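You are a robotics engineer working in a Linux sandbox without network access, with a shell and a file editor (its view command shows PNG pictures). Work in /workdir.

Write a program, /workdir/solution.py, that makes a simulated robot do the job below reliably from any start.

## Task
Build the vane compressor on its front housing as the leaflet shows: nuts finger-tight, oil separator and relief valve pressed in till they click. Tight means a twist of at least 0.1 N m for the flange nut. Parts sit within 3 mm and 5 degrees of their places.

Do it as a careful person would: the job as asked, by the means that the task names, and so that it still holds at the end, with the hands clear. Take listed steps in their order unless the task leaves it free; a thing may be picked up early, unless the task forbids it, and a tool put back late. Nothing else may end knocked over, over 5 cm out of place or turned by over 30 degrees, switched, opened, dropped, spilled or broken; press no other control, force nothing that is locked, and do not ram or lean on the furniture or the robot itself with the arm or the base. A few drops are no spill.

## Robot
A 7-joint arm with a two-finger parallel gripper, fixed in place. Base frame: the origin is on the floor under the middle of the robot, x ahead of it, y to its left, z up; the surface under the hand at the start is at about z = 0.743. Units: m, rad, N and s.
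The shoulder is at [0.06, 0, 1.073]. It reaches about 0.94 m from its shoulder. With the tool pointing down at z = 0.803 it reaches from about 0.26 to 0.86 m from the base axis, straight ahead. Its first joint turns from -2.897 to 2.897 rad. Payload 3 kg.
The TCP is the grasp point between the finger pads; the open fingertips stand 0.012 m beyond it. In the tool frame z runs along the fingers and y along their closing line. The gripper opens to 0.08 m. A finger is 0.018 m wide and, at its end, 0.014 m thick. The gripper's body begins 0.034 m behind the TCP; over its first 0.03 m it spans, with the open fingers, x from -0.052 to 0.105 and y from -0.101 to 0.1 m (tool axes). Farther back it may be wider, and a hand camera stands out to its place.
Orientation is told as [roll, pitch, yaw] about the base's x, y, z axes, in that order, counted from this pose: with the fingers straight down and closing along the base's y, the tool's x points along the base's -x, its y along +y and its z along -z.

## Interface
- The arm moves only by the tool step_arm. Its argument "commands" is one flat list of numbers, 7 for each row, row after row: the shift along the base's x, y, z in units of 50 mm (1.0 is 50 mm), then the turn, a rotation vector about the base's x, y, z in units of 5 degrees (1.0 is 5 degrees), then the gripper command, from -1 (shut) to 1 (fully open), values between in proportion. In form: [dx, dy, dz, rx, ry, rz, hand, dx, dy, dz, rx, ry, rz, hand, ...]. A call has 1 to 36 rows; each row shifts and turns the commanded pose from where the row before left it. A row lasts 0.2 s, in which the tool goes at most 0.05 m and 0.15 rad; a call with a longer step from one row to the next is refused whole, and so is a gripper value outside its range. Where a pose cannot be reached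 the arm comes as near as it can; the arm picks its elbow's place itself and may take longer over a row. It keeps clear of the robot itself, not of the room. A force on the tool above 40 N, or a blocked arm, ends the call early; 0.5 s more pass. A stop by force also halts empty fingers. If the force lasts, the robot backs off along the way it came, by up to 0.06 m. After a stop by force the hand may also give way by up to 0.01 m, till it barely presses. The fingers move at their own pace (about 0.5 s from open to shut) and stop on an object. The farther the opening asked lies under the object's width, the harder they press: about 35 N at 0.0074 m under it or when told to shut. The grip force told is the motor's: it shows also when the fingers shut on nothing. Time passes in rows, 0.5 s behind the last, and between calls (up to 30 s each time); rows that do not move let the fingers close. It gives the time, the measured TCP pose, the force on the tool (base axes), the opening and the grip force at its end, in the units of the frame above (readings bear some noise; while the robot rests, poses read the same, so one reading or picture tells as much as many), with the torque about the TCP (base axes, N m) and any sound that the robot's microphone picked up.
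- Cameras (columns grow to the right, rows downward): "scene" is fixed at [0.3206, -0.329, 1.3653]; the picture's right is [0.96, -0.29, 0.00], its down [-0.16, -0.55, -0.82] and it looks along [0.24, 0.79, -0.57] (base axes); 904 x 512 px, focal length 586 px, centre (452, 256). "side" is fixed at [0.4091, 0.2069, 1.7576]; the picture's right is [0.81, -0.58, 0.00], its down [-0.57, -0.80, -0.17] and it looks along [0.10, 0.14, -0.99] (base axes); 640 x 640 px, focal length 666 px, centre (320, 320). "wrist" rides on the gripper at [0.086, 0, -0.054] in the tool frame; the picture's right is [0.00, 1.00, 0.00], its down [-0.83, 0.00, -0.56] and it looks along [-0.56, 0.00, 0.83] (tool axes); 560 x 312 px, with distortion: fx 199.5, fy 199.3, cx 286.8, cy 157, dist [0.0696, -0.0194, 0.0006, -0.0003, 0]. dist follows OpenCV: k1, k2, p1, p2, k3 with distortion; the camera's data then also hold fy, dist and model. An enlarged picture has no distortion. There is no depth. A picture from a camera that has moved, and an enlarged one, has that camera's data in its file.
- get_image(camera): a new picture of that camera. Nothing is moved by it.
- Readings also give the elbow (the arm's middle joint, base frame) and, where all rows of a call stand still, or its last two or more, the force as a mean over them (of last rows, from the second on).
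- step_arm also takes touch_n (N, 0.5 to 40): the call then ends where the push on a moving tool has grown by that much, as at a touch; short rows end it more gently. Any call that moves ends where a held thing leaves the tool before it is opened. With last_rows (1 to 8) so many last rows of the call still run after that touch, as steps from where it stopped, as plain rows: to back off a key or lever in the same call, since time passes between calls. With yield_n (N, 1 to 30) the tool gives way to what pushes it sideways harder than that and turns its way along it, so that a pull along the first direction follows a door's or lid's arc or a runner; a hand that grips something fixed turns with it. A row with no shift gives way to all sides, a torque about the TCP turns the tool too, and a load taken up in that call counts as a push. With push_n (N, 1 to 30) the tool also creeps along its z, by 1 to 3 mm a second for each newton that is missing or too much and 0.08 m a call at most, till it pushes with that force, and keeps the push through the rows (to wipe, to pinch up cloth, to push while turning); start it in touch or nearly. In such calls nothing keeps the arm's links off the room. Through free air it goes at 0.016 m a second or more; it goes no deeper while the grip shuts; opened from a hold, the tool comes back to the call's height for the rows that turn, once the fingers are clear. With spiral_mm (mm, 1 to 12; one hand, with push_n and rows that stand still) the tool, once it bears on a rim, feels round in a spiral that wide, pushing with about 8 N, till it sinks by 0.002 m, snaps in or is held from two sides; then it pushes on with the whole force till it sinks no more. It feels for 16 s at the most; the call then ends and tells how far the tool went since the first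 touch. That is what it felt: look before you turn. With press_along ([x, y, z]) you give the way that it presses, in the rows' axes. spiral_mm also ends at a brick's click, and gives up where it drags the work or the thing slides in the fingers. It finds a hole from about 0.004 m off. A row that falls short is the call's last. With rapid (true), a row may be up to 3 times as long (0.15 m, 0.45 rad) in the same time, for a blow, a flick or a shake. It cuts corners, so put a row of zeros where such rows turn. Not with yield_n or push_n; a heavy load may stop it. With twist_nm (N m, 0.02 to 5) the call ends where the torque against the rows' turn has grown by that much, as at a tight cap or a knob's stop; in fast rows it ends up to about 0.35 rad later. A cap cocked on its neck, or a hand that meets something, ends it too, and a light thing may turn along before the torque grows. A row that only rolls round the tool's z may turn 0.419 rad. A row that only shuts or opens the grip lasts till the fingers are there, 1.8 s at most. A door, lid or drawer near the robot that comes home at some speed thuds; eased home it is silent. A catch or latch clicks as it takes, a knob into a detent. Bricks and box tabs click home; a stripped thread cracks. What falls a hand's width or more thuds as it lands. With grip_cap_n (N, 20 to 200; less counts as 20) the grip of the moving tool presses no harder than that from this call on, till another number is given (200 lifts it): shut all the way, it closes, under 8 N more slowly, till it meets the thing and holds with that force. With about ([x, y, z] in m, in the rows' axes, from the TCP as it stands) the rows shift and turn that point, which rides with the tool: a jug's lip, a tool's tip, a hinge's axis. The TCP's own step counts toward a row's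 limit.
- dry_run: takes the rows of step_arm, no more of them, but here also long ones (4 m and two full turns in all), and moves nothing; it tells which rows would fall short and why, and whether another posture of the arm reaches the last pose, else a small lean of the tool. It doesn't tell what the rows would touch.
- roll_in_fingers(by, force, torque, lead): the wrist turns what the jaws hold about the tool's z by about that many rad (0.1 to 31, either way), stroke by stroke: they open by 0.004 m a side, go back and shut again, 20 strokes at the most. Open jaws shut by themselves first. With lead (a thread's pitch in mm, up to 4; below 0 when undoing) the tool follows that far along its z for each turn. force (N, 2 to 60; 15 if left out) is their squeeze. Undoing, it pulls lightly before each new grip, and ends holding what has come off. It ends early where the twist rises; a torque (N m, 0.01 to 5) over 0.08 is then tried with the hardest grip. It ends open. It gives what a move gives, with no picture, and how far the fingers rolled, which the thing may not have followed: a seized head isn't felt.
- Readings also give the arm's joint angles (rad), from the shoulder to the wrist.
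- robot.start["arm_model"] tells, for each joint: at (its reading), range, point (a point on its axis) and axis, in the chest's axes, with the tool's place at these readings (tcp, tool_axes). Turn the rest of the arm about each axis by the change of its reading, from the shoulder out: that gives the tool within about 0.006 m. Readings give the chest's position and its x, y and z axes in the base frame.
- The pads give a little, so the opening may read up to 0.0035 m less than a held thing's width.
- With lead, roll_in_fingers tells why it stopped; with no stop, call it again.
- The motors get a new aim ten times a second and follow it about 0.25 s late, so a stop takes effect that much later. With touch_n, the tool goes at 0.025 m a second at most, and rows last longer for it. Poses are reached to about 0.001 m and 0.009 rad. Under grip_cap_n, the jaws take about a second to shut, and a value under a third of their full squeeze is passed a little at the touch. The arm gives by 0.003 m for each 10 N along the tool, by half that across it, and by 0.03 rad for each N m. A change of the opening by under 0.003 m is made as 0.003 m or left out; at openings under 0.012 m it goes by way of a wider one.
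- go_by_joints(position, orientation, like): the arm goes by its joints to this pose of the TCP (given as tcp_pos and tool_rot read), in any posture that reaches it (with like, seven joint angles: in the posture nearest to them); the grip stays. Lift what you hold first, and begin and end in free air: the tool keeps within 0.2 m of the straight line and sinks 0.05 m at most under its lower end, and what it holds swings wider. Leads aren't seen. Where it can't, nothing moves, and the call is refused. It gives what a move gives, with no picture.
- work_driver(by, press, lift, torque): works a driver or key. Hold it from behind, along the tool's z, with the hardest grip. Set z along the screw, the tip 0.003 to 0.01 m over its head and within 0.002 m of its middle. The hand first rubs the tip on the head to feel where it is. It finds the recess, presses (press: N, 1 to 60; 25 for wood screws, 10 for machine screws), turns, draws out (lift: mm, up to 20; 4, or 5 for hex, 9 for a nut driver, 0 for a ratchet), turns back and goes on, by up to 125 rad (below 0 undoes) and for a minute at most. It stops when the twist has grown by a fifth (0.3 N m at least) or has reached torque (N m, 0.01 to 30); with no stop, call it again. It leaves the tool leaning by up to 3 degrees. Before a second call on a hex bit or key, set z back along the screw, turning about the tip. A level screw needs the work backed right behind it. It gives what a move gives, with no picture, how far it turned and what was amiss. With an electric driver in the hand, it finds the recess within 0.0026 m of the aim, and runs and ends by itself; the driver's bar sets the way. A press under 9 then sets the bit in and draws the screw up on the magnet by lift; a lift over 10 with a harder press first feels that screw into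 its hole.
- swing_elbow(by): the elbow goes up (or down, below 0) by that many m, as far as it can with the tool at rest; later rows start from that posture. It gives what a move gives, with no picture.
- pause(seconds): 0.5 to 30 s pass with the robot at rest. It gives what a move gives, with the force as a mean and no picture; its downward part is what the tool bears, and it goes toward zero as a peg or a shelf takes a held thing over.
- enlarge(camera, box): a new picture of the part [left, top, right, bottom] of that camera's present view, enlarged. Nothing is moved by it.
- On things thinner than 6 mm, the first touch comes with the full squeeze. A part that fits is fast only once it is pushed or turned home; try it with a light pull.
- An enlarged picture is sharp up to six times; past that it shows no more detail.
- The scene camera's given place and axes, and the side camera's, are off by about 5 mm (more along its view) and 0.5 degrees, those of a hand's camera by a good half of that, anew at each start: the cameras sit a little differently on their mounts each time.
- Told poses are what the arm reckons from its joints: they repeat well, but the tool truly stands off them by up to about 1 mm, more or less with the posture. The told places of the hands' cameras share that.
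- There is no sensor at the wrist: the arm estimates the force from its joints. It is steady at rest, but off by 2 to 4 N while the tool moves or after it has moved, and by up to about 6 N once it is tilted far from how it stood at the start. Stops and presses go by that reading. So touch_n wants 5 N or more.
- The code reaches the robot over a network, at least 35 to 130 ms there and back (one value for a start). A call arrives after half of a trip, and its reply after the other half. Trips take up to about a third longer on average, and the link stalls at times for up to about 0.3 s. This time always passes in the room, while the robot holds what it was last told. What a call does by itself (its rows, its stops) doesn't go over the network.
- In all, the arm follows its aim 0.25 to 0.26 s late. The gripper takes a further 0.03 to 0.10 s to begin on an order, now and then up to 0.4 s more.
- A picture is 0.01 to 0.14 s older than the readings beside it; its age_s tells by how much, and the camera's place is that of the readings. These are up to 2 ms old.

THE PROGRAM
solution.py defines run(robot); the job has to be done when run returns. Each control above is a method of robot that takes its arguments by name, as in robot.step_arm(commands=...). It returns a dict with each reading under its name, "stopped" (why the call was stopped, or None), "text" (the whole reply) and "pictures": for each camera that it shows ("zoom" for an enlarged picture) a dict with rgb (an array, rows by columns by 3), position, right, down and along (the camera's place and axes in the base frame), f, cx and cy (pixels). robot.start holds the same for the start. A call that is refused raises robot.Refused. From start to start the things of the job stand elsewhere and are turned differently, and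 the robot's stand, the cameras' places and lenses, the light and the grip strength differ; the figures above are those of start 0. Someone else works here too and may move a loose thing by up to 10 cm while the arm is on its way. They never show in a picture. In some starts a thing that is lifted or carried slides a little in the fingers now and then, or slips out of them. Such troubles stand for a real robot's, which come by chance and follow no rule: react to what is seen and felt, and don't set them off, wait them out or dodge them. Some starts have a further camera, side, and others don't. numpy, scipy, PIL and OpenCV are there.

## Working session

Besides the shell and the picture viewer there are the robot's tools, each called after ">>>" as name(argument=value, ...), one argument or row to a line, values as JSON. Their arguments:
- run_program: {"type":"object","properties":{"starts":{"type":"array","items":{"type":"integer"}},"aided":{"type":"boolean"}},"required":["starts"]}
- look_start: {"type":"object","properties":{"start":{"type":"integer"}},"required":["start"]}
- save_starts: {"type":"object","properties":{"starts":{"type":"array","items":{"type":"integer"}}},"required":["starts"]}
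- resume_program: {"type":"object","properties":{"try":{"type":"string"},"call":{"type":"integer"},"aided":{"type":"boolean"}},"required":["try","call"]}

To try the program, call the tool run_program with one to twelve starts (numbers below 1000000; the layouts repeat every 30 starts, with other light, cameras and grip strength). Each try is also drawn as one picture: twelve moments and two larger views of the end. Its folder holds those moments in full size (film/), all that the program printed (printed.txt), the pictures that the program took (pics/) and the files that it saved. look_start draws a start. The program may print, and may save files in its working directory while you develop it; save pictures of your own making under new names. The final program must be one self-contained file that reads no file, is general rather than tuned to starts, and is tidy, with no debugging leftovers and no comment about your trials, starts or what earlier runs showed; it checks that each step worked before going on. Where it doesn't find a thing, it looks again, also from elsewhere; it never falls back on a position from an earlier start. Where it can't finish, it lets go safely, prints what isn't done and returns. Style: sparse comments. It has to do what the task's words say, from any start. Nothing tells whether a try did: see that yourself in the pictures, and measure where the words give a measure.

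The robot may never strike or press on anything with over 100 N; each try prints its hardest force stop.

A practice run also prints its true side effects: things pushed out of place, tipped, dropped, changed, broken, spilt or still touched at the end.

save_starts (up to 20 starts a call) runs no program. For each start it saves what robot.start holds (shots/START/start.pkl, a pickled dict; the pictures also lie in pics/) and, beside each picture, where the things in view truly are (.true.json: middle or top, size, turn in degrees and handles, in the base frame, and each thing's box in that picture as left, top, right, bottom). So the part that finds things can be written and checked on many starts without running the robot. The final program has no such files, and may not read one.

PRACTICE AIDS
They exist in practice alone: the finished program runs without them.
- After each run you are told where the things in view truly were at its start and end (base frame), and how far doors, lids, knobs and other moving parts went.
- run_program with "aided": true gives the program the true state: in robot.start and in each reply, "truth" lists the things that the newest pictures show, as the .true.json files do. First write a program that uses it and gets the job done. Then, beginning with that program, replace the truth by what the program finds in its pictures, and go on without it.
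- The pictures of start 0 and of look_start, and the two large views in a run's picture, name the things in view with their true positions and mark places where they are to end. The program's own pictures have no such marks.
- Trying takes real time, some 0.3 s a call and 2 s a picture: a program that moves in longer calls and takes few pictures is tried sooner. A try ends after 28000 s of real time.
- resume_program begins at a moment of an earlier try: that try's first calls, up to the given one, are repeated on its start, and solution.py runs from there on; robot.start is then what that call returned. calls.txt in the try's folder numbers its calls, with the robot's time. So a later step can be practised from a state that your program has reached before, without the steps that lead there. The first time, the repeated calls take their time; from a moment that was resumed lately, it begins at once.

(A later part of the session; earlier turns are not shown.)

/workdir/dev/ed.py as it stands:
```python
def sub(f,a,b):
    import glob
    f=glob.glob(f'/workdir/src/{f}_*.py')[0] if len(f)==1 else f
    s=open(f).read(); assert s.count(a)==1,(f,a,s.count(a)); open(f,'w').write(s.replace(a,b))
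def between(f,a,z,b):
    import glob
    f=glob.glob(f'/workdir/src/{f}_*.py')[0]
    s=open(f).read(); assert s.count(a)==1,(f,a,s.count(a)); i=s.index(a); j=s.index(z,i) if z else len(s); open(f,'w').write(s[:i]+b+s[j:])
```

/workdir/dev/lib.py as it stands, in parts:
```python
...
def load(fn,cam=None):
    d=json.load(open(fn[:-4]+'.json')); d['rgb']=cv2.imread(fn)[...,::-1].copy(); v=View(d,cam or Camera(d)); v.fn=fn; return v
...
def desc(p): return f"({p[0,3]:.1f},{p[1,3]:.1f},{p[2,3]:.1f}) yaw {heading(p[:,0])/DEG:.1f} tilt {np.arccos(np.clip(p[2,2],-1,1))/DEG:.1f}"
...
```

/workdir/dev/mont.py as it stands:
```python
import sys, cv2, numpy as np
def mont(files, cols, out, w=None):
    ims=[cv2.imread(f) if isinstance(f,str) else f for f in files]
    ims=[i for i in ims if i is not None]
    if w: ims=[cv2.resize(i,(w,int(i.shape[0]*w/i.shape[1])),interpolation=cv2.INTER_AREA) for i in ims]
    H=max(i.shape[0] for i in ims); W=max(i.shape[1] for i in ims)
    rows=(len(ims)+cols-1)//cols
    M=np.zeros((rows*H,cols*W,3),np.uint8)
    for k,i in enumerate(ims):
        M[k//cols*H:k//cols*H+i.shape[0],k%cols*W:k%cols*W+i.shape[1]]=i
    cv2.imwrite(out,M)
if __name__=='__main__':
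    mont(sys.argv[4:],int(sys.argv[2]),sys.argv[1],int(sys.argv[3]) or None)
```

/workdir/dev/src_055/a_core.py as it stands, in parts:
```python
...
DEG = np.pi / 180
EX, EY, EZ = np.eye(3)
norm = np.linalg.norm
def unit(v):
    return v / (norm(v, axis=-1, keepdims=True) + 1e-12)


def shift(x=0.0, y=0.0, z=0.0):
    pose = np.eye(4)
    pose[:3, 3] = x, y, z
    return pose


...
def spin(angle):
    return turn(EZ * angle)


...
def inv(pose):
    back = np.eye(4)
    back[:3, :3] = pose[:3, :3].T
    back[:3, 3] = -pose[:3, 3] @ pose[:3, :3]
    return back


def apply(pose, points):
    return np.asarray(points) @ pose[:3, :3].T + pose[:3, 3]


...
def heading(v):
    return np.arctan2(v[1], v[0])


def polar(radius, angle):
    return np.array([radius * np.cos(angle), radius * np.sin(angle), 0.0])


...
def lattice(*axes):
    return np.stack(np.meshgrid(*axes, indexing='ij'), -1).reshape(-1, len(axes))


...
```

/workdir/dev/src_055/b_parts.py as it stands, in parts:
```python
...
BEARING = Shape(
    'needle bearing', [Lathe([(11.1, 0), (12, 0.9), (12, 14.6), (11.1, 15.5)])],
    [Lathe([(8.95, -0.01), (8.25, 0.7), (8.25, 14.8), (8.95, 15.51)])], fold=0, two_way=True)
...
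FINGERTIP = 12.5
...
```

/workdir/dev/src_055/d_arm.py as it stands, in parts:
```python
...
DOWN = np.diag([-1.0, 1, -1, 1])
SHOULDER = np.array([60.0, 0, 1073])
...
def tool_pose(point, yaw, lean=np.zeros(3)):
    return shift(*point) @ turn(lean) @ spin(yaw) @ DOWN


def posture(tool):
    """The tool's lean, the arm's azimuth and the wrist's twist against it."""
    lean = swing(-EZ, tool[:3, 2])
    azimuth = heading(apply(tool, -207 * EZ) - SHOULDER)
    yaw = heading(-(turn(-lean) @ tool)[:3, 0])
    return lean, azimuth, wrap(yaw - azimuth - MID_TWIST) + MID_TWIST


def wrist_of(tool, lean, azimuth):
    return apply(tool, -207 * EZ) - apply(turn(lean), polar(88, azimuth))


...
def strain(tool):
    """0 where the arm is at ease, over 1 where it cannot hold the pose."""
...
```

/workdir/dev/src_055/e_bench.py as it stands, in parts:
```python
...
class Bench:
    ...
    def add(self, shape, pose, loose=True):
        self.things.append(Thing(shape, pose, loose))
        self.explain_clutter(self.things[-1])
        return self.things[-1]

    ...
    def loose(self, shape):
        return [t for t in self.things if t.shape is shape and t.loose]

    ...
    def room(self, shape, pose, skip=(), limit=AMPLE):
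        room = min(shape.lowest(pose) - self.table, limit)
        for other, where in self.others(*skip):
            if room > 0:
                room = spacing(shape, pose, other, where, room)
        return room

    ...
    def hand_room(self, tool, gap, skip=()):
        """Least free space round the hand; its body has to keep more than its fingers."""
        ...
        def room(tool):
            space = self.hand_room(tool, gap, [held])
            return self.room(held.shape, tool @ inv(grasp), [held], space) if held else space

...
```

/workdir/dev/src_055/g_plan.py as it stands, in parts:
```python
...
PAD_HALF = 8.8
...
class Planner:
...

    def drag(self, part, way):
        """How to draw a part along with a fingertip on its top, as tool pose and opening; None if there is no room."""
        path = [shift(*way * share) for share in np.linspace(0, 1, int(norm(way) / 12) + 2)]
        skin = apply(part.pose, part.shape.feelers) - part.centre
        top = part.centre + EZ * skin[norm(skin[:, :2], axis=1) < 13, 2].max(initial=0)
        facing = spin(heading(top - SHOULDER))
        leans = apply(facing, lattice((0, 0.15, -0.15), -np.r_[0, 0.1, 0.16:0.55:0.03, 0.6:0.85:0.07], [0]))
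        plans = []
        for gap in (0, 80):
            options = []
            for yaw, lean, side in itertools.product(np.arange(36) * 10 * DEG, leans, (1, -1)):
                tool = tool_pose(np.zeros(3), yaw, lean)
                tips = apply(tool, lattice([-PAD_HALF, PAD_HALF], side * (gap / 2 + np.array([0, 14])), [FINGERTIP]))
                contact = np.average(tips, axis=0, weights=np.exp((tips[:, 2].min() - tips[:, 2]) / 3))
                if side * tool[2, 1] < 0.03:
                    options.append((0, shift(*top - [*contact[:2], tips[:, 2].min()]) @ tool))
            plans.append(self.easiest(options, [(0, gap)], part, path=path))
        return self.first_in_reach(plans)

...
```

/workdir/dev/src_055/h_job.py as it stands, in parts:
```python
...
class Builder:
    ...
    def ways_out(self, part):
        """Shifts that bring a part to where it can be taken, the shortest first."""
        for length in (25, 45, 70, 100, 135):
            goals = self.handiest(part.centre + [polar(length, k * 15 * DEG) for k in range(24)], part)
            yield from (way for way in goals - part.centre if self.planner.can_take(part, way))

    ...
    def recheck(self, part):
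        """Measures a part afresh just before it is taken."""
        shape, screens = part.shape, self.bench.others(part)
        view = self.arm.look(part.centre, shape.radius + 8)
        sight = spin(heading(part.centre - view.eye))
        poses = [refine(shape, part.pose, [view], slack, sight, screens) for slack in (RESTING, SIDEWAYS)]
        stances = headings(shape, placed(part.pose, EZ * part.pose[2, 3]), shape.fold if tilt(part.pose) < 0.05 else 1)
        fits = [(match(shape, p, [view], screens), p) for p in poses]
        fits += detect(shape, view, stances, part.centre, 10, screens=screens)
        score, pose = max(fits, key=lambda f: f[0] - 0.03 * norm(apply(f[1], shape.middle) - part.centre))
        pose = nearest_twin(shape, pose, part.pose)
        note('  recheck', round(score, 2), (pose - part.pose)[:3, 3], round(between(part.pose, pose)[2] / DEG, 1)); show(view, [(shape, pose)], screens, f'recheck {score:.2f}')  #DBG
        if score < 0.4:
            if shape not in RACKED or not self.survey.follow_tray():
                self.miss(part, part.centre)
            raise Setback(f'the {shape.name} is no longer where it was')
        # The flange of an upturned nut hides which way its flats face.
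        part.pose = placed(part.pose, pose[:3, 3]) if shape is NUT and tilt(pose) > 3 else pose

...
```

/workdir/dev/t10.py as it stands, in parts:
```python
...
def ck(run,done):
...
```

```bash
cd /workdir; cat src/f_survey.py
```

```text
# ---------------------------------------------------------------- survey

SCATTERED = {PLATE: 1, CYLINDER: 1, ROTOR: 1, BEARING: 2, NUT: 4, SLEEVE: 2}
SWEEP = [(x, y) for k, x in enumerate((-300, -110, 80, 270, 450)) for y in (-240, -80, 70)[::1 if k % 2 else -1]]
# Sides from which the housing is measured: swerve, lean and distance.
ROUND_TRIP = [(-95, (0, 0), 150), (-45, (0, -0.35), 150), (0, (0.4, 0), 160), (45, (0, 0.35), 150),
              (175, (0, 0), 150), (100, (0, 0), 150), (20, (0, 0), 320)]
FOOTPRINTS = {LEAFLET: lattice(np.arange(-200, 201, 10), [12], [0]), TRAY: lattice(*[np.arange(-65, 66, 13)] * 2, [0])}
CLUTTER_HEIGHT = 105
ON_SIDE, ON_HEAD = turn(EY * 90 * DEG), turn(EY * np.pi)
# Ways in which a part can lie, each with the number of headings that look alike.
FALLEN = {
    BEARING: [(ON_SIDE, 2)],
    SLEEVE: [(ON_SIDE, 2)],
    VANE: [(turn(EX * 90 * DEG), 2), (ON_SIDE, 2)],
    NUT: [(turn(EY * 93.5 * DEG) @ spin(k * 20 * DEG), 1) for k in range(3)] + [(ON_HEAD, 6)],
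    VALVE: [(ON_SIDE, 1), (ON_HEAD, 6)],
    SEPARATOR: [(ON_SIDE, 1), (ON_HEAD, 0)],
    ROTOR: [(ON_SIDE @ spin(k * 24 * DEG), 1) for k in range(3)]}


def resting_stances(shape, height):
    return [stance for pose, fold in [(np.eye(4), shape.fold)] + FALLEN.get(shape, [])
            for stance in headings(shape, shift(z=height - shape.lowest(pose)) @ pose, fold)]


class Survey:
    """Finds things with the cameras and enters them in the bench."""

    def __init__(self, arm, bench):
        self.arm, self.bench = arm, bench
        self.housing = self.tray = self.leaflet = None

    def on_table(self, x, y):
        return apply(self.housing.pose, [x, y, -FACE_HEIGHT])

    def stand_over(self, point, distance, swerve=0.0, skip=()):
        yaw = heading(self.housing.pose[:3, 1]) + swerve
        for tool in itertools.islice(self.bench.viewpoints(point, distance, yaw, skip), 4):
            try:
                self.arm.travel(tool, 80)
                return True
            except Setback:
                continue
        return False

    def watch(self, point, radius, skip=(), distance=150):
        """Pictures of a point from ever other sides, beginning where the arm is if that shows it well."""
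        sides = []
        for swerve in (None, 0, 1.6, -1.6, 3.1):
            if swerve is not None:
                side = heading(self.housing.pose[:3, 1]) + swerve
                if any(abs(wrap(side - s)) < 0.8 for s in sides) or not self.stand_over(point, distance, swerve, skip):
                    continue
            camera = self.arm.pose @ WRIST_CAMERA
            ray = point - camera[:3, 3]
            aimed = 0.6 < norm(ray) / distance < 1.4 and unit(ray)[2] < -0.6 and unit(ray) @ camera[:3, 2] > 0.88
            if swerve is not None or aimed and self.bench.in_sight(point, self.arm.pose, skip):
                sides.append(heading(-self.arm.pose[:3, 0]))
                yield self.arm.look(point, radius)

    def overviews(self):
        """Pictures of the fixed cameras, the later ones with the arm out of their way."""
        pictures = self.arm.robot.start['pictures']
        for rise in (0, 60, 60):
            if rise:
                self.arm.move(shift(z=rise) @ spin(0.4) @ self.arm.aim)
            for name in ('scene', 'side'):
                if name in pictures:
                    picture = self.arm.robot.get_image(camera=name)['pictures'][name] if rise else pictures[name]
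                    yield View(picture, Camera(picture))

    def take_stock(self):
        for scene in self.overviews():
            stances = upright(HOUSING, self.bench.table + FACE_HEIGHT)
            score, seen = best_of(detect(HOUSING, scene, stances, SHOULDER, 900, LEVEL))
            note('housing', round(score, 2), seen is not None and desc(seen))  #DBG
            if score > 0.4 and self.calibrate(seen):
                break
        else:
            raise Setback('the front housing is not in sight')
        scene.told = shift(*self.housing.pose[:3, 3] - seen[:3, 3]) @ scene.told
        refine(HOUSING, self.housing.pose, [scene], FIXED, spread=3, camera=scene.camera)
        candidates, close, wide, sure = [], [], [], []
        for point, view in self.sweep(0):
            close.append(view)
            wide.append(self.arm.look(point, 900))
            for shape in [s for s in SCATTERED if s not in sure]:
                found = detect(shape, view, upright(shape, self.bench.table), point, 150)
                candidates += [(shape, pose) for score, pose in found if score > 0.35]
                if SCATTERED[shape] == 1 and best_of(found)[0] > 0.72:
                    sure.append(shape)
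        self.bench.things = [self.housing]
        self.enter_fixtures([scene] + wide, close + wide)
        self.enter_parts(candidates, close)
        self.enter_clutter(close + wide)

    def look_at_housing(self, swerve, lean, distance):
        """A picture of the housing from one side; None if the arm cannot get there."""
        arm, bench, pose = self.arm, self.bench, self.housing.pose
        target = apply(WRIST_CAMERA, distance * unit(np.array([0, -0.1, 1])))
        middle = apply(pose, 20 * EZ)
        for outward in (0, 0.1, 0.2, 0.3, 0.45):
            tool = tool_pose(middle, heading(pose[:3, 1]) + swerve * DEG, pose[:3, :2] @ np.add(lean, [outward, 0]))
            tool = tool @ shift(*-target)
            while min(s.lowest(p) for s, p in fingers(tool, 80) + [(HAND, tool)]) < bench.table + 135:
                tool = tool @ shift(*-5 * unit(target - WRIST_CAMERA[:3, 3]))
            if strain(tool) < 0.9 and bench.hand_room(tool, 80) > 9:
                with suppress(Setback):
                    arm.travel(tool, 80)
                    return arm.look(middle, 70)
        return None

    def find_housing(self, view, turns=(0,)):
        pose = self.housing.pose
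        stances = [placed(pose, EZ * (pose[2, 3] + z)) @ spin(a) for z, a in lattice(np.arange(-15, 16, 5), turns)]
        score, seen = best_of(detect(HOUSING, view, stances, pose[:3, 3], 45, LEVEL))
        return seen if score > 0.4 else None

    def enter_housing(self, pose, views=(), slack=LEVEL):
        """Enters the housing, fitted to the views together with the camera's mount."""
        for spread in (3, 1.5, 1, 0.6) if views else ():
            pose = refine(HOUSING, pose, views, slack, spread=spread, camera=self.arm.camera)
        self.housing.pose, self.bench.table = pose, pose[2, 3] - FACE_HEIGHT

    def calibrate(self, pose):
        """Measures the housing from all round and by touch, and with it the wrist camera's mount."""
        arm, bench = self.arm, self.bench
        bench.things = []
        self.housing = bench.add(HOUSING, pose, False)
        bench.add(LEAFLET, pose @ shift(0, 140, -FACE_HEIGHT), False)
        self.enter_housing(pose)
        views = [self.look_at_housing(0, (0, 0), 200)]
        pose = views[0] and self.find_housing(views[0], np.add.outer([0, np.pi], [-0.05, 0, 0.05]).ravel())
        if pose is None:
            return False
        self.enter_housing(pose)
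        views += filter(None, itertools.starmap(self.look_at_housing, ROUND_TRIP))
        sightings = [(view, seen) for view in views if (seen := self.find_housing(view)) is not None]
        # Each sighting is off by the same shift in the camera's own axes.
        rows = np.vstack([0.1 * np.eye(3, 6)] + [np.c_[-view.pose[:3, :3], np.eye(3)] for view, _ in sightings])
        offsets = np.concatenate([np.zeros(3)] + [(seen - pose)[:3, 3] for _, seen in sightings])
        shifts = np.linalg.lstsq(rows, offsets, rcond=None)[0]
        arm.camera.mount = arm.camera.mount @ shift(*shifts[:3])
        self.enter_housing(shift(*shifts[3:]) @ pose, views)
        pose = self.housing.pose
        note('calibrated', desc(pose), arm.camera.mount[:3, 3], between(np.eye(4), arm.camera.mount) * 100, np.array([match(HOUSING, pose, [v]) for v in views]))  #DBG
        if match(HOUSING, pose, views) < 0.45:
            return False
        arm.travel(tool_pose(apply(pose, (FINGERTIP + 30) * EZ), heading(pose[:3, 1])), 0)
        views.append(arm.look(apply(pose, 10 * EZ), 60))
        arm.nudge(-24 * EZ)
        if not arm.nudge(-18 * EZ, 1.2, touch_n=6):
            return False
        self.enter_housing(placed(pose, [*pose[:2, 3], arm.pose[2, 3] - FINGERTIP]), views, RESTING)
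        note('touched', desc(self.housing.pose), arm.camera.mount[:3, 3], between(np.eye(4), arm.camera.mount) * 100, np.array([match(HOUSING, self.housing.pose, [v]) for v in views]))  #DBG
        return abs(self.housing.pose[2, 3] - pose[2, 3]) < 2

    def sweep(self, swerve, offset=(0, 0)):
        for spot in SWEEP:
            point = self.on_table(*np.add(spot, offset))
            if self.stand_over(point, 290, swerve, self.bench.things):
                yield point, self.arm.look(point, 110)

    def enter_fixtures(self, overviews, views):
        housing, table = self.housing.pose, self.bench.table
        facing = [shift(z=table) @ spin(heading(housing[:3, 0]) + a * DEG) for a in range(-12, 13, 2)]
        pose = self.find_fixture(LEAFLET, facing, self.on_table(0, 230), 250, overviews, views)
        self.leaflet = self.bench.add(LEAFLET, pose, False)
        pose = self.find_fixture(TRAY, upright(TRAY, table), housing[:3, 3], 450, overviews, views)
        self.tray = self.bench.add(TRAY, pose, False)
        for shape, places in RACKED.items():
            for place in places:
                self.bench.add(shape, self.tray.pose @ shift(*place))

    def find_fixture(self, shape, stances, around, reach, overviews, views):
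        """Searches one overview after the other, till all views together confirm a pose."""
        screens, scored = self.bench.others(self.tray), []
        for overview in overviews:
            for _, pose in detect(shape, overview, stances, around, reach, keep=6)[:3]:
                for spread in (10, 3):
                    pose = refine(shape, pose, views, screens=screens, spread=spread)
                covered = 1 - bare_share(apply(pose, FOOTPRINTS[shape]), views).mean()
                scored.append((match(shape, pose, views, screens) * covered ** 2, pose))
            score, pose = best_of(scored)
            note(shape.name, [round(float(s), 2) for s, _ in scored], pose is not None and desc(inv(self.housing.pose) @ pose))  #DBG
            if score > 0.35:
                return pose
        raise Setback(f'the {shape.name} is not in sight')

    def follow_tray(self):
        """Finds the tray anew; True if it has been moved, and with it what it holds."""
        tray = self.tray
        views = list(itertools.islice(self.watch(tray.centre, 240, self.bench.things, 320), 2))
        with suppress(Setback):
            pose = self.find_fixture(TRAY, upright(TRAY, self.bench.table), tray.centre, 140, views, views)
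            note('ODD tray', round(match(TRAY, pose, views), 2), round(match(TRAY, tray.pose, views), 2), desc(inv(tray.pose) @ pose))  #DBG
            if match(TRAY, pose, views) > match(TRAY, tray.pose, views) + 0.15:
                back = inv(tray.pose)
                for thing in self.bench.things:
                    centre = apply(back, thing.centre)
                    if ((TRAY.low < centre) & (centre < TRAY.high))[:2].all():
                        thing.pose = pose @ back @ thing.pose
                return True
        return False

    def is_free(self, shape, pose, skip=()):
        middle = apply(pose, shape.middle)
        across, behind, _ = apply(inv(self.leaflet.pose), middle)
        # A part may seem to cut a little into what it leans on; less is allowed where it is easily mistaken.
        doubtful = (shape.paint == STEEL or shape is VANE) and shape.lowest(pose) > self.bench.table + 5
        return ((abs(across) > LEAFLET.high[0] or behind < 0)
                and self.bench.room(shape, shift(z=3) @ pose, [*skip, self.leaflet]) > (-0.7 if doubtful else -2.5)
                and all(norm(t.centre - middle) > 10 for t in self.bench.things if t not in skip))

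    def enter_parts(self, candidates, views):
        """Enters the best-confirmed of the (shape, pose) candidates, large parts first."""
        for large in (True, False):
            scored, screens = [], self.bench.others()
            for shape, pose in candidates:
                if (shape.size > 60) == large and self.is_free(shape, pose):
                    showing = [v for v in views if v.shows(v.project(apply(pose, shape.middle)), 10)]
                    fits = [(refine(shape, pose, [v], screens=screens), [v], screens) for v in showing]
                    sight = np.array([evidence(shape, *fit)[2] for fit in fits])
                    score = sight @ [match(shape, *fit) for fit in fits] / max(sight.sum(), 0.6)
                    scored.append((score, shape, refine(shape, pose, showing, screens=screens)))
            for score, shape, pose in sorted(scored, key=lambda c: -c[0]):
                if score > 0.3 and self.is_free(shape, pose): note('   ', shape.name, round(score, 2), desc(inv(self.housing.pose) @ pose), len(self.bench.loose(shape)) < SCATTERED[shape])  #DBG
                if score > 0.4 and len(self.bench.loose(shape)) < SCATTERED[shape] and self.is_free(shape, pose):
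                    self.bench.add(shape, pose)

    def enter_clutter(self, views):
        """Takes whatever else covers the table for as tall as a bottle."""
        ground = apply(self.housing.pose, lattice(np.arange(-500, 560, 7), np.arange(-400, 180, 7), [6 - FACE_HEIGHT]))
        feet = ground[bare_share(ground, views) < 0.3]
        feet = feet[bare_share(feet, views, self.bench.others()) < 0.3]
        self.bench.clutter = (feet[:, None] + np.linspace(0, CLUTTER_HEIGHT - 6, 6)[:, None] * EZ).reshape(-1, 3)
        for thing in self.bench.things:
            self.bench.explain_clutter(thing)

    def supports(self):
        """Tops on which a fallen part can lie, as (height, middle, radius)."""
        housing = self.housing.pose[:3, 3]
        fitted = [t.shape for t in self.bench.things if not t.loose]
        deck = housing[2] + 40 * (CYLINDER in fitted) + 14 * (PLATE in fitted)
        return [(self.bench.table, housing, 2000), (self.bench.table + TRAY_TOP, self.tray.centre, 125),
                (self.bench.table + 10, housing, 95), (deck, housing, 52)]

    def displaceable(self, shape):
        """Loose things that a falling part of this shape may have knocked away."""
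        return [t for t in self.bench.things if t.loose and t.shape.size < 60 < shape.size]

    def suspects(self, shape, view, point, reach):
        """Scored poses in which a lost part may lie. Steel is easily mistaken on anything but the table."""
        def can_lie(pose):
            return self.bench.bears(shape, pose) and self.is_plausible(shape, pose, [view])

        screens, found = self.bench.others(*self.displaceable(shape)), []
        for height, middle, radius in self.supports():
            if norm((middle - point)[:2]) < radius + reach:
                area = (point, reach) if reach < radius else (middle, radius)
                stances = resting_stances(shape, height)
                fits = detect(shape, view, stances, *area, screens=screens, keep=12, allowed=can_lie)
                trust = 0.7 if shape.paint == STEEL and height > self.bench.table else 1
                found += [(trust * score, pose) for score, pose in fits]
        for place in RACKED.get(shape, []):
            pose = refine(shape, self.tray.pose @ shift(*place), [view], RESTING / 100, screens=screens)
            found.append((match(shape, pose, [view], screens), pose))
        return [(score, pose) for score, pose in found if self.is_plausible(shape, pose, [view])]

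    def is_plausible(self, shape, pose, views):
        """Whether a part in this pose touches something, cuts into nothing, is over the table and in sight."""
        skip = self.displaceable(shape)
        ring = np.array([polar(shape.radius + 10, k * 30 * DEG) for k in range(12)])
        ring += [*apply(pose, shape.middle)[:2], self.bench.table]
        return (self.is_free(shape, shift(z=2) @ pose, skip) and self.bench.room(shape, pose) < 4
                and bare_share(ring, views, self.bench.others()).mean() > 0.25
                and evidence(shape, pose, views, self.bench.others(*skip))[2] > 0.5)

    def fit_closely(self, suspect, views):
        """Scores a suspect and corrects its pose; it lies askew only on another thing and if that fits much better."""
        shape, skip = suspect.shape, [suspect] + self.displaceable(suspect.shape)
        screens = self.bench.others(*skip)
        fits = [(0, match(shape, suspect.pose, views, screens), suspect.pose)]
        stances = resting_stances(shape, shape.lowest(suspect.pose))
        nearby = detect(shape, views[-1], stances, suspect.centre, 10, screens=screens)
        starts = [suspect.pose] + [pose for _, pose in nearby[:2]]
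        for start, spread, askew in itertools.product(starts, (1, 3), (False, True)):
            rolls = shape is not VANE and abs(start[2, 2]) < 0.2
            slack = LOOSE if askew else RESTING + [0, 0, 0.07, rolls, 0, 0]
            pose = refine(shape, start, views, slack, spin(heading(start[:3, 2])), screens, spread)
            propped = not askew or min(spacing(shape, pose, *other) for other in screens) < 2
            if propped and self.is_free(shape, shift(z=-1) @ pose, skip):
                score = lenient_match(shape, pose, views, screens)
                if askew:
                    fits.append((0.75 * score, score, shift(z=max(-self.bench.room(shape, pose, skip), 0)) @ pose))
                else:
                    fits.append((score, score, shift(z=shape.lowest(start) - shape.lowest(pose)) @ pose))
        _, score, suspect.pose = best_of(fits)
        note('  confirm', shape.name, np.array([score]), desc(inv(self.housing.pose) @ suspect.pose)); show(views[-1], [(shape, suspect.pose)], screens, f'confirm {score:.2f}')  #DBG
        return score

    def confirm(self, shape, pose):
        """Looks closely at a suspected part from two sides; its pose, or None."""
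        suspect, views, score = Thing(shape, pose), [], 0
        self.bench.things.append(suspect)
        for view in itertools.islice(self.watch(suspect.centre, shape.radius + 12, [suspect], 130 + shape.size), 2):
            views.append(view)
            score = self.fit_closely(suspect, views)
            if score < 0.35:
                break
        self.bench.things.remove(suspect)
        return suspect.pose if score > 0.43 else None

    def search(self, shape, rounds):
        """Enters the first suspect that a close look confirms."""
        refuted = []
        for suspects in rounds:
            known = len(refuted)
            note('  suspects', [(round(float(s), 2), desc(inv(self.housing.pose) @ p)) for s, p in sorted(suspects, key=lambda c: -c[0])[:4]])  #DBG
            for score, pose in sorted(suspects, key=lambda c: -c[0]):
                foot = np.append(apply(pose, shape.middle)[:2], shape.lowest(pose))
                fresh = all(norm(foot - spot) > 15 or score > earlier + 0.08 for earlier, spot in refuted)
                if fresh and score > 0.28 and len(refuted) < known + 2:
                    pose = self.confirm(shape, pose)
                    if pose is not None:
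                        return self.bench.add(shape, pose)
                    refuted.append((score, foot))
        return None

    def search_near(self, shape, point):
        point, views = np.array([*point[:2], self.bench.table]), []

        def rounds():
            for view in itertools.islice(self.watch(point, 120, self.bench.things, 270), 3):
                show(view, [], self.bench.others(), 'search')  #DBG
                views.append(view)
                yield self.suspects(shape, view, point, 220)

        part = self.search(shape, rounds())
        if part or shape.paint == STEEL:
            return part
        spots = point + lattice(*[np.arange(-120, 121, 3)] * 2, np.arange(2, 135, 3))
        found = detect_askew(shape, views, spots, self.bench.others())
        return self.search(shape, [[(score, pose) for score, pose in found if self.is_plausible(shape, pose, views)]])

    def review(self, point):
        """Enters parts that have come to stand near a point unnoticed."""
        for view in itertools.islice(self.watch(point, 80, self.bench.things, 220), 2):
            for shape in filter(self.bench.loose, SCATTERED):
                stances = upright(shape, self.bench.table)
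                for score, pose in detect(shape, view, stances, point, 110, screens=self.bench.others()):
                    if score > 0.55 and self.is_free(shape, pose) and self.is_plausible(shape, pose, [view]):
                        note('ODD review', shape.name, round(score, 2), desc(inv(self.housing.pose) @ pose))  #DBG
                        self.bench.add(shape, pose)

    def search_everywhere(self, shape):
        looks = itertools.chain(self.sweep(0), self.sweep(1.6, (-95, -70)), self.sweep(-1.2, (-95, 60)))
        return self.search(shape, (self.suspects(shape, view, point, 160) for point, view in looks))
```

```bash
cd /workdir/dev; cat lib.py | head -20; ls -d ../runs/*start3 ../runs/*start33; ls ../runs/024_start3/ck* ../runs/030_start33/ck* | tr '\n' ' '; cat > t55.py <<'EOF'
from t10 import *
B,seat=ck('024_start3',11)
b=B.bench; print(desc(B.survey.housing.pose), desc(inv(B.survey.housing.pose)@B.survey.leaflet.pose), b.table)
part=b.loose(BEARING)[0]; print(desc(part.pose))
for y in map(float,sys.argv[1:]):
    part.pose=shift(303,y,b.table); t0=time.time()
    print('r',round(norm((part.centre-SHOULDER)[:2])),'local',apply(inv(B.survey.housing.pose),part.centre).round())
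    ways=list(itertools.islice(B.ways_out(part),6)); print([w.round() for w in ways],round(time.time()-t0,1))
    for way in ways[:2]:
        plan=B.planner.drag(part,way)
        print('  ',plan and (desc(plan[0]@DOWN),posture(plan[0]),round(strain(plan[0]),2),plan[1]),round(time.time()-t0,1))
EOF
PYTHONPATH=.:$PYTHONPATH python3 t55.py 850 860 870 882
```

```text
import os
os.environ['OMP_NUM_THREADS']=os.environ['OPENBLAS_NUM_THREADS']='1'
import glob, json, sys, time, pickle
sys.path.insert(0,'/workdir/dev')
for _f in sorted(glob.glob('/workdir/src/*.py')): exec(compile(open(_f).read(),_f,'exec'))
from mont import mont
np.set_printoptions(suppress=True,linewidth=200,precision=2)
def load(fn,cam=None):
    d=json.load(open(fn[:-4]+'.json')); d['rgb']=cv2.imread(fn)[...,::-1].copy(); v=View(d,cam or Camera(d)); v.fn=fn; return v
def draw(v,items,k=1,screens=(),text=''):
    im=cv2.resize(np.clip(v.rgb[...,::-1],0,255).astype(np.uint8),None,fx=k,fy=k,interpolation=cv2.INTER_CUBIC)
    for i,(shape,pose) in enumerate(items):
        e,s=v.features(shape,pose,screens)
        for u in v.trace(e,pose)[1]: cv2.circle(im,tuple(int(x) for x in np.clip(((u+.5)*k-.5)*16,-1e6,1e6)),9,[(0,255,0),(255,0,255),(255,255,0),(0,0,255)][i%4],-1,cv2.LINE_AA,4)
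    if text: cv2.putText(im,text,(4,16),0,.5,(0,0,0),3); cv2.putText(im,text,(4,16),0,.5,(0,255,255),1)
    return im
def desc(p): return f"({p[0,3]:.1f},{p[1,3]:.1f},{p[2,3]:.1f}) yaw {heading(p[:,0])/DEG:.1f} tilt {np.arccos(np.clip(p[2,2],-1,1))/DEG:.1f}"
M0=shift(1.1,-1.41,3.76)@turn(-np.array([.12,.08,.49])*.01)
def truth(n):
    out={}
../runs/013_start3
../runs/022_start3
../runs/024_start3
../runs/030_start33
../runs/024_start3/ck00.pkl ../runs/024_start3/ck01.pkl ../runs/024_start3/ck02.pkl ../runs/024_start3/ck03.pkl ../runs/024_start3/ck04.pkl ../runs/024_start3/ck05.pkl ../runs/024_start3/ck06.pkl ../runs/024_start3/ck07.pkl ../runs/024_start3/ck08.pkl ../runs/024_start3/ck09.pkl ../runs/024_start3/ck10.pkl ../runs/024_start3/ck11.pkl ../runs/024_start3/ck12.pkl ../runs/024_start3/ck13.pkl ../runs/024_start3/ck14.pkl ../runs/024_start3/ck15.pkl ../runs/024_start3/ck16.pkl ../runs/024_start3/ck17.pkl ../runs/024_start3/ck18.pkl ../runs/030_start33/ck00.pkl ../runs/030_start33/ck01.pkl ../runs/030_start33/ck02.pkl ../runs/030_start33/ck03.pkl ../runs/030_start33/ck04.pkl ../runs/030_start33/ck05.pkl ../runs/030_start33/ck06.pkl ../runs/030_start33/ck07.pkl (496.4,615.5,809.4) yaw -40.1 tilt 0.0 (-122.6,150.1,-62.0) yaw -1.9 tilt 0.0 747.4051673927529
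(150.5,555.1,747.4) yaw -33.1 tilt 0.0
r 884 local [-299.   55.  -54.]
[array([-12., -22.,   0.]), array([-18., -18.,   0.]), array([ -6., -24.,   0.]), array([-22., -12.,   0.]), array([  0., -25.,   0.]), array([-24.,  -6.,   0.])] 0.8
   ('(343.1,825.5,777.6) yaw 59.6 tilt 39.3', (array([ 0.6 , -0.33,  0.  ]), np.float64(1.2699853629019777), np.float64(-0.2227878117053803)), np.float64(0.68), 80) 1.6
   ('(343.1,825.5,777.6) yaw 59.6 tilt 39.3', (array([ 0.6 , -0.33,  0.  ]), np.float64(1.2699853629019777), np.float64(-0.2227878117053803)), np.float64(0.68), 80) 2.5
r 894 local [-305.   62.  -54.]
[array([-12., -22.,   0.]), array([-18., -18.,   0.]), array([ -6., -24.,   0.]), array([-22., -12.,   0.]), array([  0., -25.,   0.]), array([-24.,  -6.,   0.])] 0.3
   ('(343.1,835.5,777.5) yaw 59.5 tilt 39.3', (array([ 0.6 , -0.33,  0.  ]), np.float64(1.2733883676148006), np.float64(-0.22619081641820293)), np.float64(0.91), 80) 1.1
   ('(343.1,835.5,777.5) yaw 59.5 tilt 39.3', (array([ 0.6 , -0.33,  0.  ]), np.float64(1.2733883676148006), np.float64(-0.22619081641820293)), np.float64(0.91), 80) 1.8
r 903 local [-312.   70.  -54.]
[array([-12., -22.,   0.]), array([-18., -18.,   0.]), array([ -6., -24.,   0.]), array([-22., -12.,   0.]), array([  0., -25.,   0.]), array([-24.,  -6.,   0.])] 0.4
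   None 1.1
   None 1.9
r 915 local [-320.   79.  -54.]
[array([-12., -22.,   0.]), array([ -6., -24.,   0.]), array([  0., -25.,   0.]), array([-22., -39.,   0.]), array([-32., -32.,   0.]), array([-12., -43.,   0.])] 3.2
   None 3.9
   None 4.6
```

```bash
cd /workdir/dev; cat > t56.py <<'EOF'
from t10 import *
B,seat=ck('024_start3',11)
b=B.bench
part=b.loose(BEARING)[0]
part.pose=shift(303,882,b.table)
top=part.centre+7.75*EZ
az=heading(top-SHOULDER)
res=[]
for lean,phi,roll,side in itertools.product((35,42,47,55,62),range(-50,51,10),range(-20,21,5),(1,-1)):
    tool=tool_pose(np.zeros(3),az+(phi+roll)*DEG,polar(lean*DEG,az+phi*DEG-np.pi/2))
    tips=apply(tool,lattice([-PAD_HALF,PAD_HALF],side*(40+np.array([0,14])),[FINGERTIP]))
    contact=np.average(tips,axis=0,weights=np.exp((tips[:,2].min()-tips[:,2])/3))
    tool=shift(*top-[*contact[:2],tips[:,2].min()])@tool
    l,a,tw=posture(tool); w=wrist_of(tool,l,a)
    p=apply(tool,-207*EZ)-SHOULDER; u=unit(p-tool[:3,2]*(p@tool[:3,2]))
    ideal=norm(p-88*u)
    if ideal<725: res.append((round(ideal,1),round(norm(w-SHOULDER),1),lean,phi,roll,side,round(b.hand_room(tool,80,[part]),1),round(tool[2,1],2),round(strain(tool),2)))
for r in sorted(res):
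    if r[6]>1.2 and r[3]>0: print(*r)
EOF
PYTHONPATH=.:$PYTHONPATH python3 t56.py | head -50; grep -h "stretched" ../runs/0[2-5]*/printed.txt | sed 's/.*short by/short by/' | cut -c1-30,130-400 | head -20; python3 - <<'EOF'
import pickle,glob,numpy as np
s=pickle.load(open(glob.glob('/workdir/shots/*/start.pkl')[0],'rb'))
for j in s['arm_model']['joints'] if 'joints' in s['arm_model'] else [s['arm_model']]: print(j)
print(s['arm_model'].get('tcp'))
EOF
```

```text
723.7 725.8 42 30 -5 -1 1.6 0.06 1.3
724.6 727.8 47 30 -20 -1 3.4 0.25 1.35
724.7 725.7 35 30 15 -1 1.5 -0.15 1.29
725.0 727.6 42 40 -5 -1 1.6 0.06 1.34
short by 0.032 m and 0.0 rad; 0.  0.] (np.float64(0.387481486575666), np.float64(-0.05400593682181909)) 0
short by 0.045 m and 0.0 rad; 0.  0.] (np.float64(0.387481486575666), np.float64(-0.05400593682181909)) 0
short by 0.045 m and 0.0 rad; 0.  0.] (np.float64(0.387481486575666), np.float64(-0.05400593682181909)) 0
short by 0.01 m and 0.0 rad; a.  0.] (np.float64(1.012419563024946), np.float64(-0.1214578666477919)) 0
short by 0.037 m and 0.0 rad; 0.  0.] (np.float64(0.3982668554557049), np.float64(-0.0554314434114509)) 0
short by 0.012 m and 0.0 rad; 0.471]  (722.3,39.7,790.4) yaw -120.0 tilt 116.0 [-0.97  0.56  0.  ] (np.float64(0.25985235328109424), np.float64(0.7873451979155031)) 1.4352524258666903
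short by 0.009 m and 0.0 rad; 0.471]  (722.3,39.7,790.4) yaw -120.0 tilt 116.0 [-0.97  0.56  0.  ] (np.float64(0.25985235328109424), np.float64(0.7873451979155031)) 1.4352524258666903
short by 0.052 m and 0.0 rad; 0.471] rad  (722.3,39.7,790.4) yaw -120.0 tilt 116.0 [-0.97  0.56  0.  ] (np.float64(0.25985235328109424), np.float64(0.7873451979155031)) 1.4352524258666903
short by 0.053 m and 0.0 rad; 0.471] rad  (722.3,39.7,790.4) yaw -120.0 tilt 116.0 [-0.97  0.56  0.  ] (np.float64(0.25985235328109424), np.float64(0.7873451979155031)) 1.4352524258666903
short by 0.049 m and 0.0 rad; 0.471] rad  (722.3,39.7,790.4) yaw -120.0 tilt 116.0 [-0.97  0.56  0.  ] (np.float64(0.25985235328109424), np.float64(0.7873451979155031)) 1.4352524258666903
short by 0.042 m and 0.0 rad; 0.471] rad  (722.3,39.7,790.4) yaw -120.0 tilt 116.0 [-0.97  0.56  0.  ] (np.float64(0.25985235328109424), np.float64(0.7873451979155031)) 1.4352524258666903
short by 0.012 m and 0.0 rad; 0.471]  (722.3,39.7,790.4) yaw -120.0 tilt 116.0 [-0.97  0.56  0.  ] (np.float64(0.25985235328109424), np.float64(0.7873451979155031)) 1.4352524258666903
{'at': [0.55781, -0.49637, 0.01134, 2.47435, 0.00576, 1.16344, 0.56531], 'range': [[-2.86234, 2.86234], [-1.72788, 1.72788], [-2.86234, 2.86234], [0.10472, 3.03687], [-2.86234, 2.86234], [-0.57596, 3.12414], [-3.64774, 2.07694]], 'point': [[0.06, 0.0, 0.0], [0.06, 0.0, 0.0], [-0.0677, -0.0797, 0.2779], [-0.0067, -0.0405, 0.3171], [0.3184, 0.1663, 0.2409], [0.3184, 0.1663, 0.2409], [0.3928, 0.2135, 0.1339]], 'axis': [[0.0, 0.0, 1.0], [-0.5293, 0.8484, 0.0], [-0.4041, -0.2521, 0.8793], [-0.5376, 0.8432, -0.0054], [0.7754, 0.4919, -0.396], [-0.5357, 0.8444, -0.0001], [0.0003, 0.0001, -1.0]], 'slides': [False, False, False, False, False, False, False], 'tcp': [0.3928, 0.2135,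 0.0339], 'tool_axes': [[-1.0, 0.0, -0.0003], [0.0, 1.0, 0.0001], [0.0003, 0.0001, -1.0]]}
[0.3928, 0.2135, 0.0339]
```

```bash
cd /workdir; cat > /tmp/far.py <<'EOF'
import glob, json, numpy as np, collections
rng=np.random.default_rng(0)
a=rng.uniform(0,6.283,4000); d=rng.uniform(40,100,4000); mv=np.c_[d*np.cos(a),d*np.sin(a)]
tot=collections.defaultdict(list); seen=set()
for s in sorted(glob.glob('shots/*'),key=lambda p:int(p.split('/')[-1])):
    n=int(s.split('/')[-1])%30
    if n in seen: continue
    seen.add(n); th={}
    for f in glob.glob(s+'/**/*.true.json',recursive=True):
        j=json.load(open(f)); j=j if isinstance(j,list) else j.get('things',j)
        for t in j: th[(t['name'],)+tuple(np.round(t['centre'][:2],2))]=np.array(t['centre'][:2])*1e3-[60,0]
    for k,p in th.items():
        r=np.linalg.norm(p+mv,axis=1); tot[k[0]].append([np.linalg.norm(p)]+[(r>x).mean() for x in (860,897,907,915)])
print(len(seen))
for k,v in tot.items(): v=np.array(v); print(k,len(v),'max',v[:,0].max().round(),(v[:,1:].mean(0)*100).round(1))
EOF
python3 /tmp/far.py; for r in runs/03[0-9]_* runs/04[0-6]_* runs/055_*; do m=$(grep -h -E "no longer where|has moved" $r/printed.txt | sed 's/ is no longer where it was//; s/the //' | tr '\n' ','); echo -n "${r#runs/}:$m  "; done
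```

```text
15
needle bearing 30 max 870.0 [11.4  4.2  2.9  2.1]
oval cylinder 15 max 796.0 [0.9 0.  0.  0. ]
slotted rotor 15 max 824.0 [5.6 0.8 0.3 0.1]
vane 75 max 762.0 [0. 0. 0. 0.]
valve sleeve 30 max 854.0 [5.6 2.  1.3 0.8]
end plate 15 max 877.0 [8.7 4.6 3.5 2.8]
flange nut 60 max 747.0 [0. 0. 0. 0.]
030_start31:  030_start32:  030_start33:  030_start34:  031_start35:  031_start36:  031_start37:  031_start38:  032_start36:  032_start39:flange nut has moved,  032_start40:  032_start41:flange nut,  033_start36:  034_start42:end plate,  034_start43:flange nut,  034_start44:  034_start66:  035_start44:vane,  036_start15:  036_start16:  036_start17:  036_start18:  037_start19:  037_start20:  037_start21:  037_start22:  038_start66:  039_start66:  040_start23:  040_start24:  040_start25:flange nut,  040_start26:  041_start27:  041_start28:vane has moved,  041_start29:  041_start80:  042_start132:end plate,flange nut,  042_start247:  042_start365:  042_start81:end plate,  043_start247:  043_start27:  043_start29:  044_start66:  045_start132:end plate,  045_start247:  045_start29:end plate,  046_start408:  046_start514:needle bearing,  046_start643:  046_start731:  055_start900:  055_start931:  055_start962:  055_start993:needle bearing,  
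```

```bash
cd /workdir/dev; cat > /tmp/e1.py <<'EOF'
from ed import *
sub('g', '''    def drag(self, part, way):
        """How to draw a part along with a fingertip on its top, as tool pose and opening; None if there is no room."""
        path = [shift(*way * share) for share in np.linspace(0, 1, int(norm(way) / 12) + 2)]
        skin = apply(part.pose, part.shape.feelers) - part.centre
        top = part.centre + EZ * skin[norm(skin[:, :2], axis=1) < 13, 2].max(initial=0)
        facing = spin(heading(top - SHOULDER))
        leans = apply(facing, lattice((0, 0.15, -0.15), -np.r_[0, 0.1, 0.16:0.55:0.03, 0.6:0.85:0.07], [0]))
''', '''    def drag(self, part, way):
        """How to draw a part along with a fingertip on its top, as tool pose and opening; None if there is no room.

        For more reach, the hand swerves farther, and touches as near the part's front as it can without tipping it.
        """
        skin = apply(part.pose, part.shape.feelers) - part.centre
        front = part.centre + unit(way) * max((skin @ unit(way)).max() - np.ptp(skin[:, 2]) / 2, 0)
        return self.drag_at(part, way, part.centre, 0.15) or self.drag_at(part, way, front, 0.35)

    def drag_at(self, part, way, point, swerve):
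        path = [shift(*way * share) for share in np.linspace(0, 1, int(norm(way) / 12) + 2)]
        skin = apply(part.pose, part.shape.feelers) - point
        top = point + EZ * skin[norm(skin[:, :2], axis=1) < 13, 2].max(initial=0)
        facing = spin(heading(top - SHOULDER))
        leans = apply(facing, lattice((0, swerve, -swerve), -np.r_[0, 0.1, 0.16:0.55:0.03, 0.6:0.85:0.07], [0]))
''')
EOF
PYTHONPATH=.:$PYTHONPATH python3 /tmp/e1.py; PYTHONPATH=.:$PYTHONPATH python3 t55.py 868 872 875; cat > t57.py <<'EOF'
from t10 import *
import lib
_s=lib.strain
lib.strain=lambda t: max(_s(t)-0.5,0)
B,seat=ck('024_start3',11)
b=B.bench; part=b.loose(BEARING)[0]; part.pose=shift(303,882,750)
for way in (np.array([-12.,-22,0]),np.array([-6.,-24,0])):
    plan=B.planner.drag_at(part,way,part.centre+unit(way)*4.2,0.35)
    print(plan and (desc(plan[0]@DOWN),posture(plan[0]),round(_s(plan[0]),2),plan[1],plan[0][2,1]))
EOF
PYTHONPATH=.:$PYTHONPATH python3 t57.py
```

```text
(496.4,615.5,809.4) yaw -40.1 tilt 0.0 (-122.6,150.1,-62.0) yaw -1.9 tilt 0.0 747.4051673927529
(150.5,555.1,747.4) yaw -33.1 tilt 0.0
r 901 local [-311.   68.  -54.]
[array([-12., -22.,   0.]), array([-18., -18.,   0.]), array([ -6., -24.,   0.]), array([-22., -12.,   0.]), array([  0., -25.,   0.]), array([-24.,  -6.,   0.])] 0.9
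   ('(334.6,831.5,778.5) yaw -129.6 tilt 46.9', (array([ 0.62, -0.54,  0.  ]), np.float64(1.330530242058471), np.float64(2.6837270375284863)), np.float64(0.77), 80) 2.5
   ('(333.8,832.1,778.4) yaw -129.6 tilt 46.9', (array([ 0.62, -0.54,  0.  ]), np.float64(1.3316717707663057), np.float64(2.682585508820652)), np.float64(0.78), 80) 4.0
r 905 local [-313.   71.  -54.]
[array([-12., -22.,   0.]), array([-18., -18.,   0.]), array([ -6., -24.,   0.]), array([-22., -12.,   0.]), array([  0., -25.,   0.]), array([  6., -24.,   0.])] 0.5
   ('(334.7,835.5,778.4) yaw -129.6 tilt 46.9', (array([ 0.62, -0.54,  0.  ]), np.float64(1.331585581350266), np.float64(2.6826716982366916)), np.float64(0.86), 80) 2.0
   ('(333.8,836.2,778.4) yaw -129.7 tilt 46.9', (array([ 0.62, -0.53,  0.  ]), np.float64(1.3327216447022754), np.float64(2.681535634884682)), np.float64(0.87), 80) 3.5
r 908 local [-315.   74.  -54.]
[array([-12., -22.,   0.]), array([-18., -18.,   0.]), array([ -6., -24.,   0.]), array([-22., -12.,   0.]), array([  0., -25.,   0.]), array([  6., -24.,   0.])] 0.5
   ('(334.7,838.5,778.4) yaw -129.6 tilt 46.9', (array([ 0.62, -0.53,  0.  ]), np.float64(1.3323711952681736), np.float64(2.6818860843187844)), np.float64(0.93), 80) 2.1
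   ('(333.8,839.2,778.4) yaw -129.7 tilt 46.9', (array([ 0.62, -0.53,  0.  ]), np.float64(1.3335031911861996), np.float64(2.6807540884007572)), np.float64(0.94), 80) 3.7
('(334.8,845.5,780.9) yaw -129.7 tilt 46.9', (array([ 0.62, -0.53,  0.  ]), np.float64(1.3340751961438388), np.float64(2.6801820834431185)), np.float64(1.07), 80, np.float64(0.00835926943655633))
('(335.8,845.1,781.0) yaw -129.7 tilt 46.9', (array([ 0.62, -0.53,  0.  ]), np.float64(1.3328895637603124), np.float64(2.681367715826645)), np.float64(1.07), 80, np.float64(0.009208871467761144))
```

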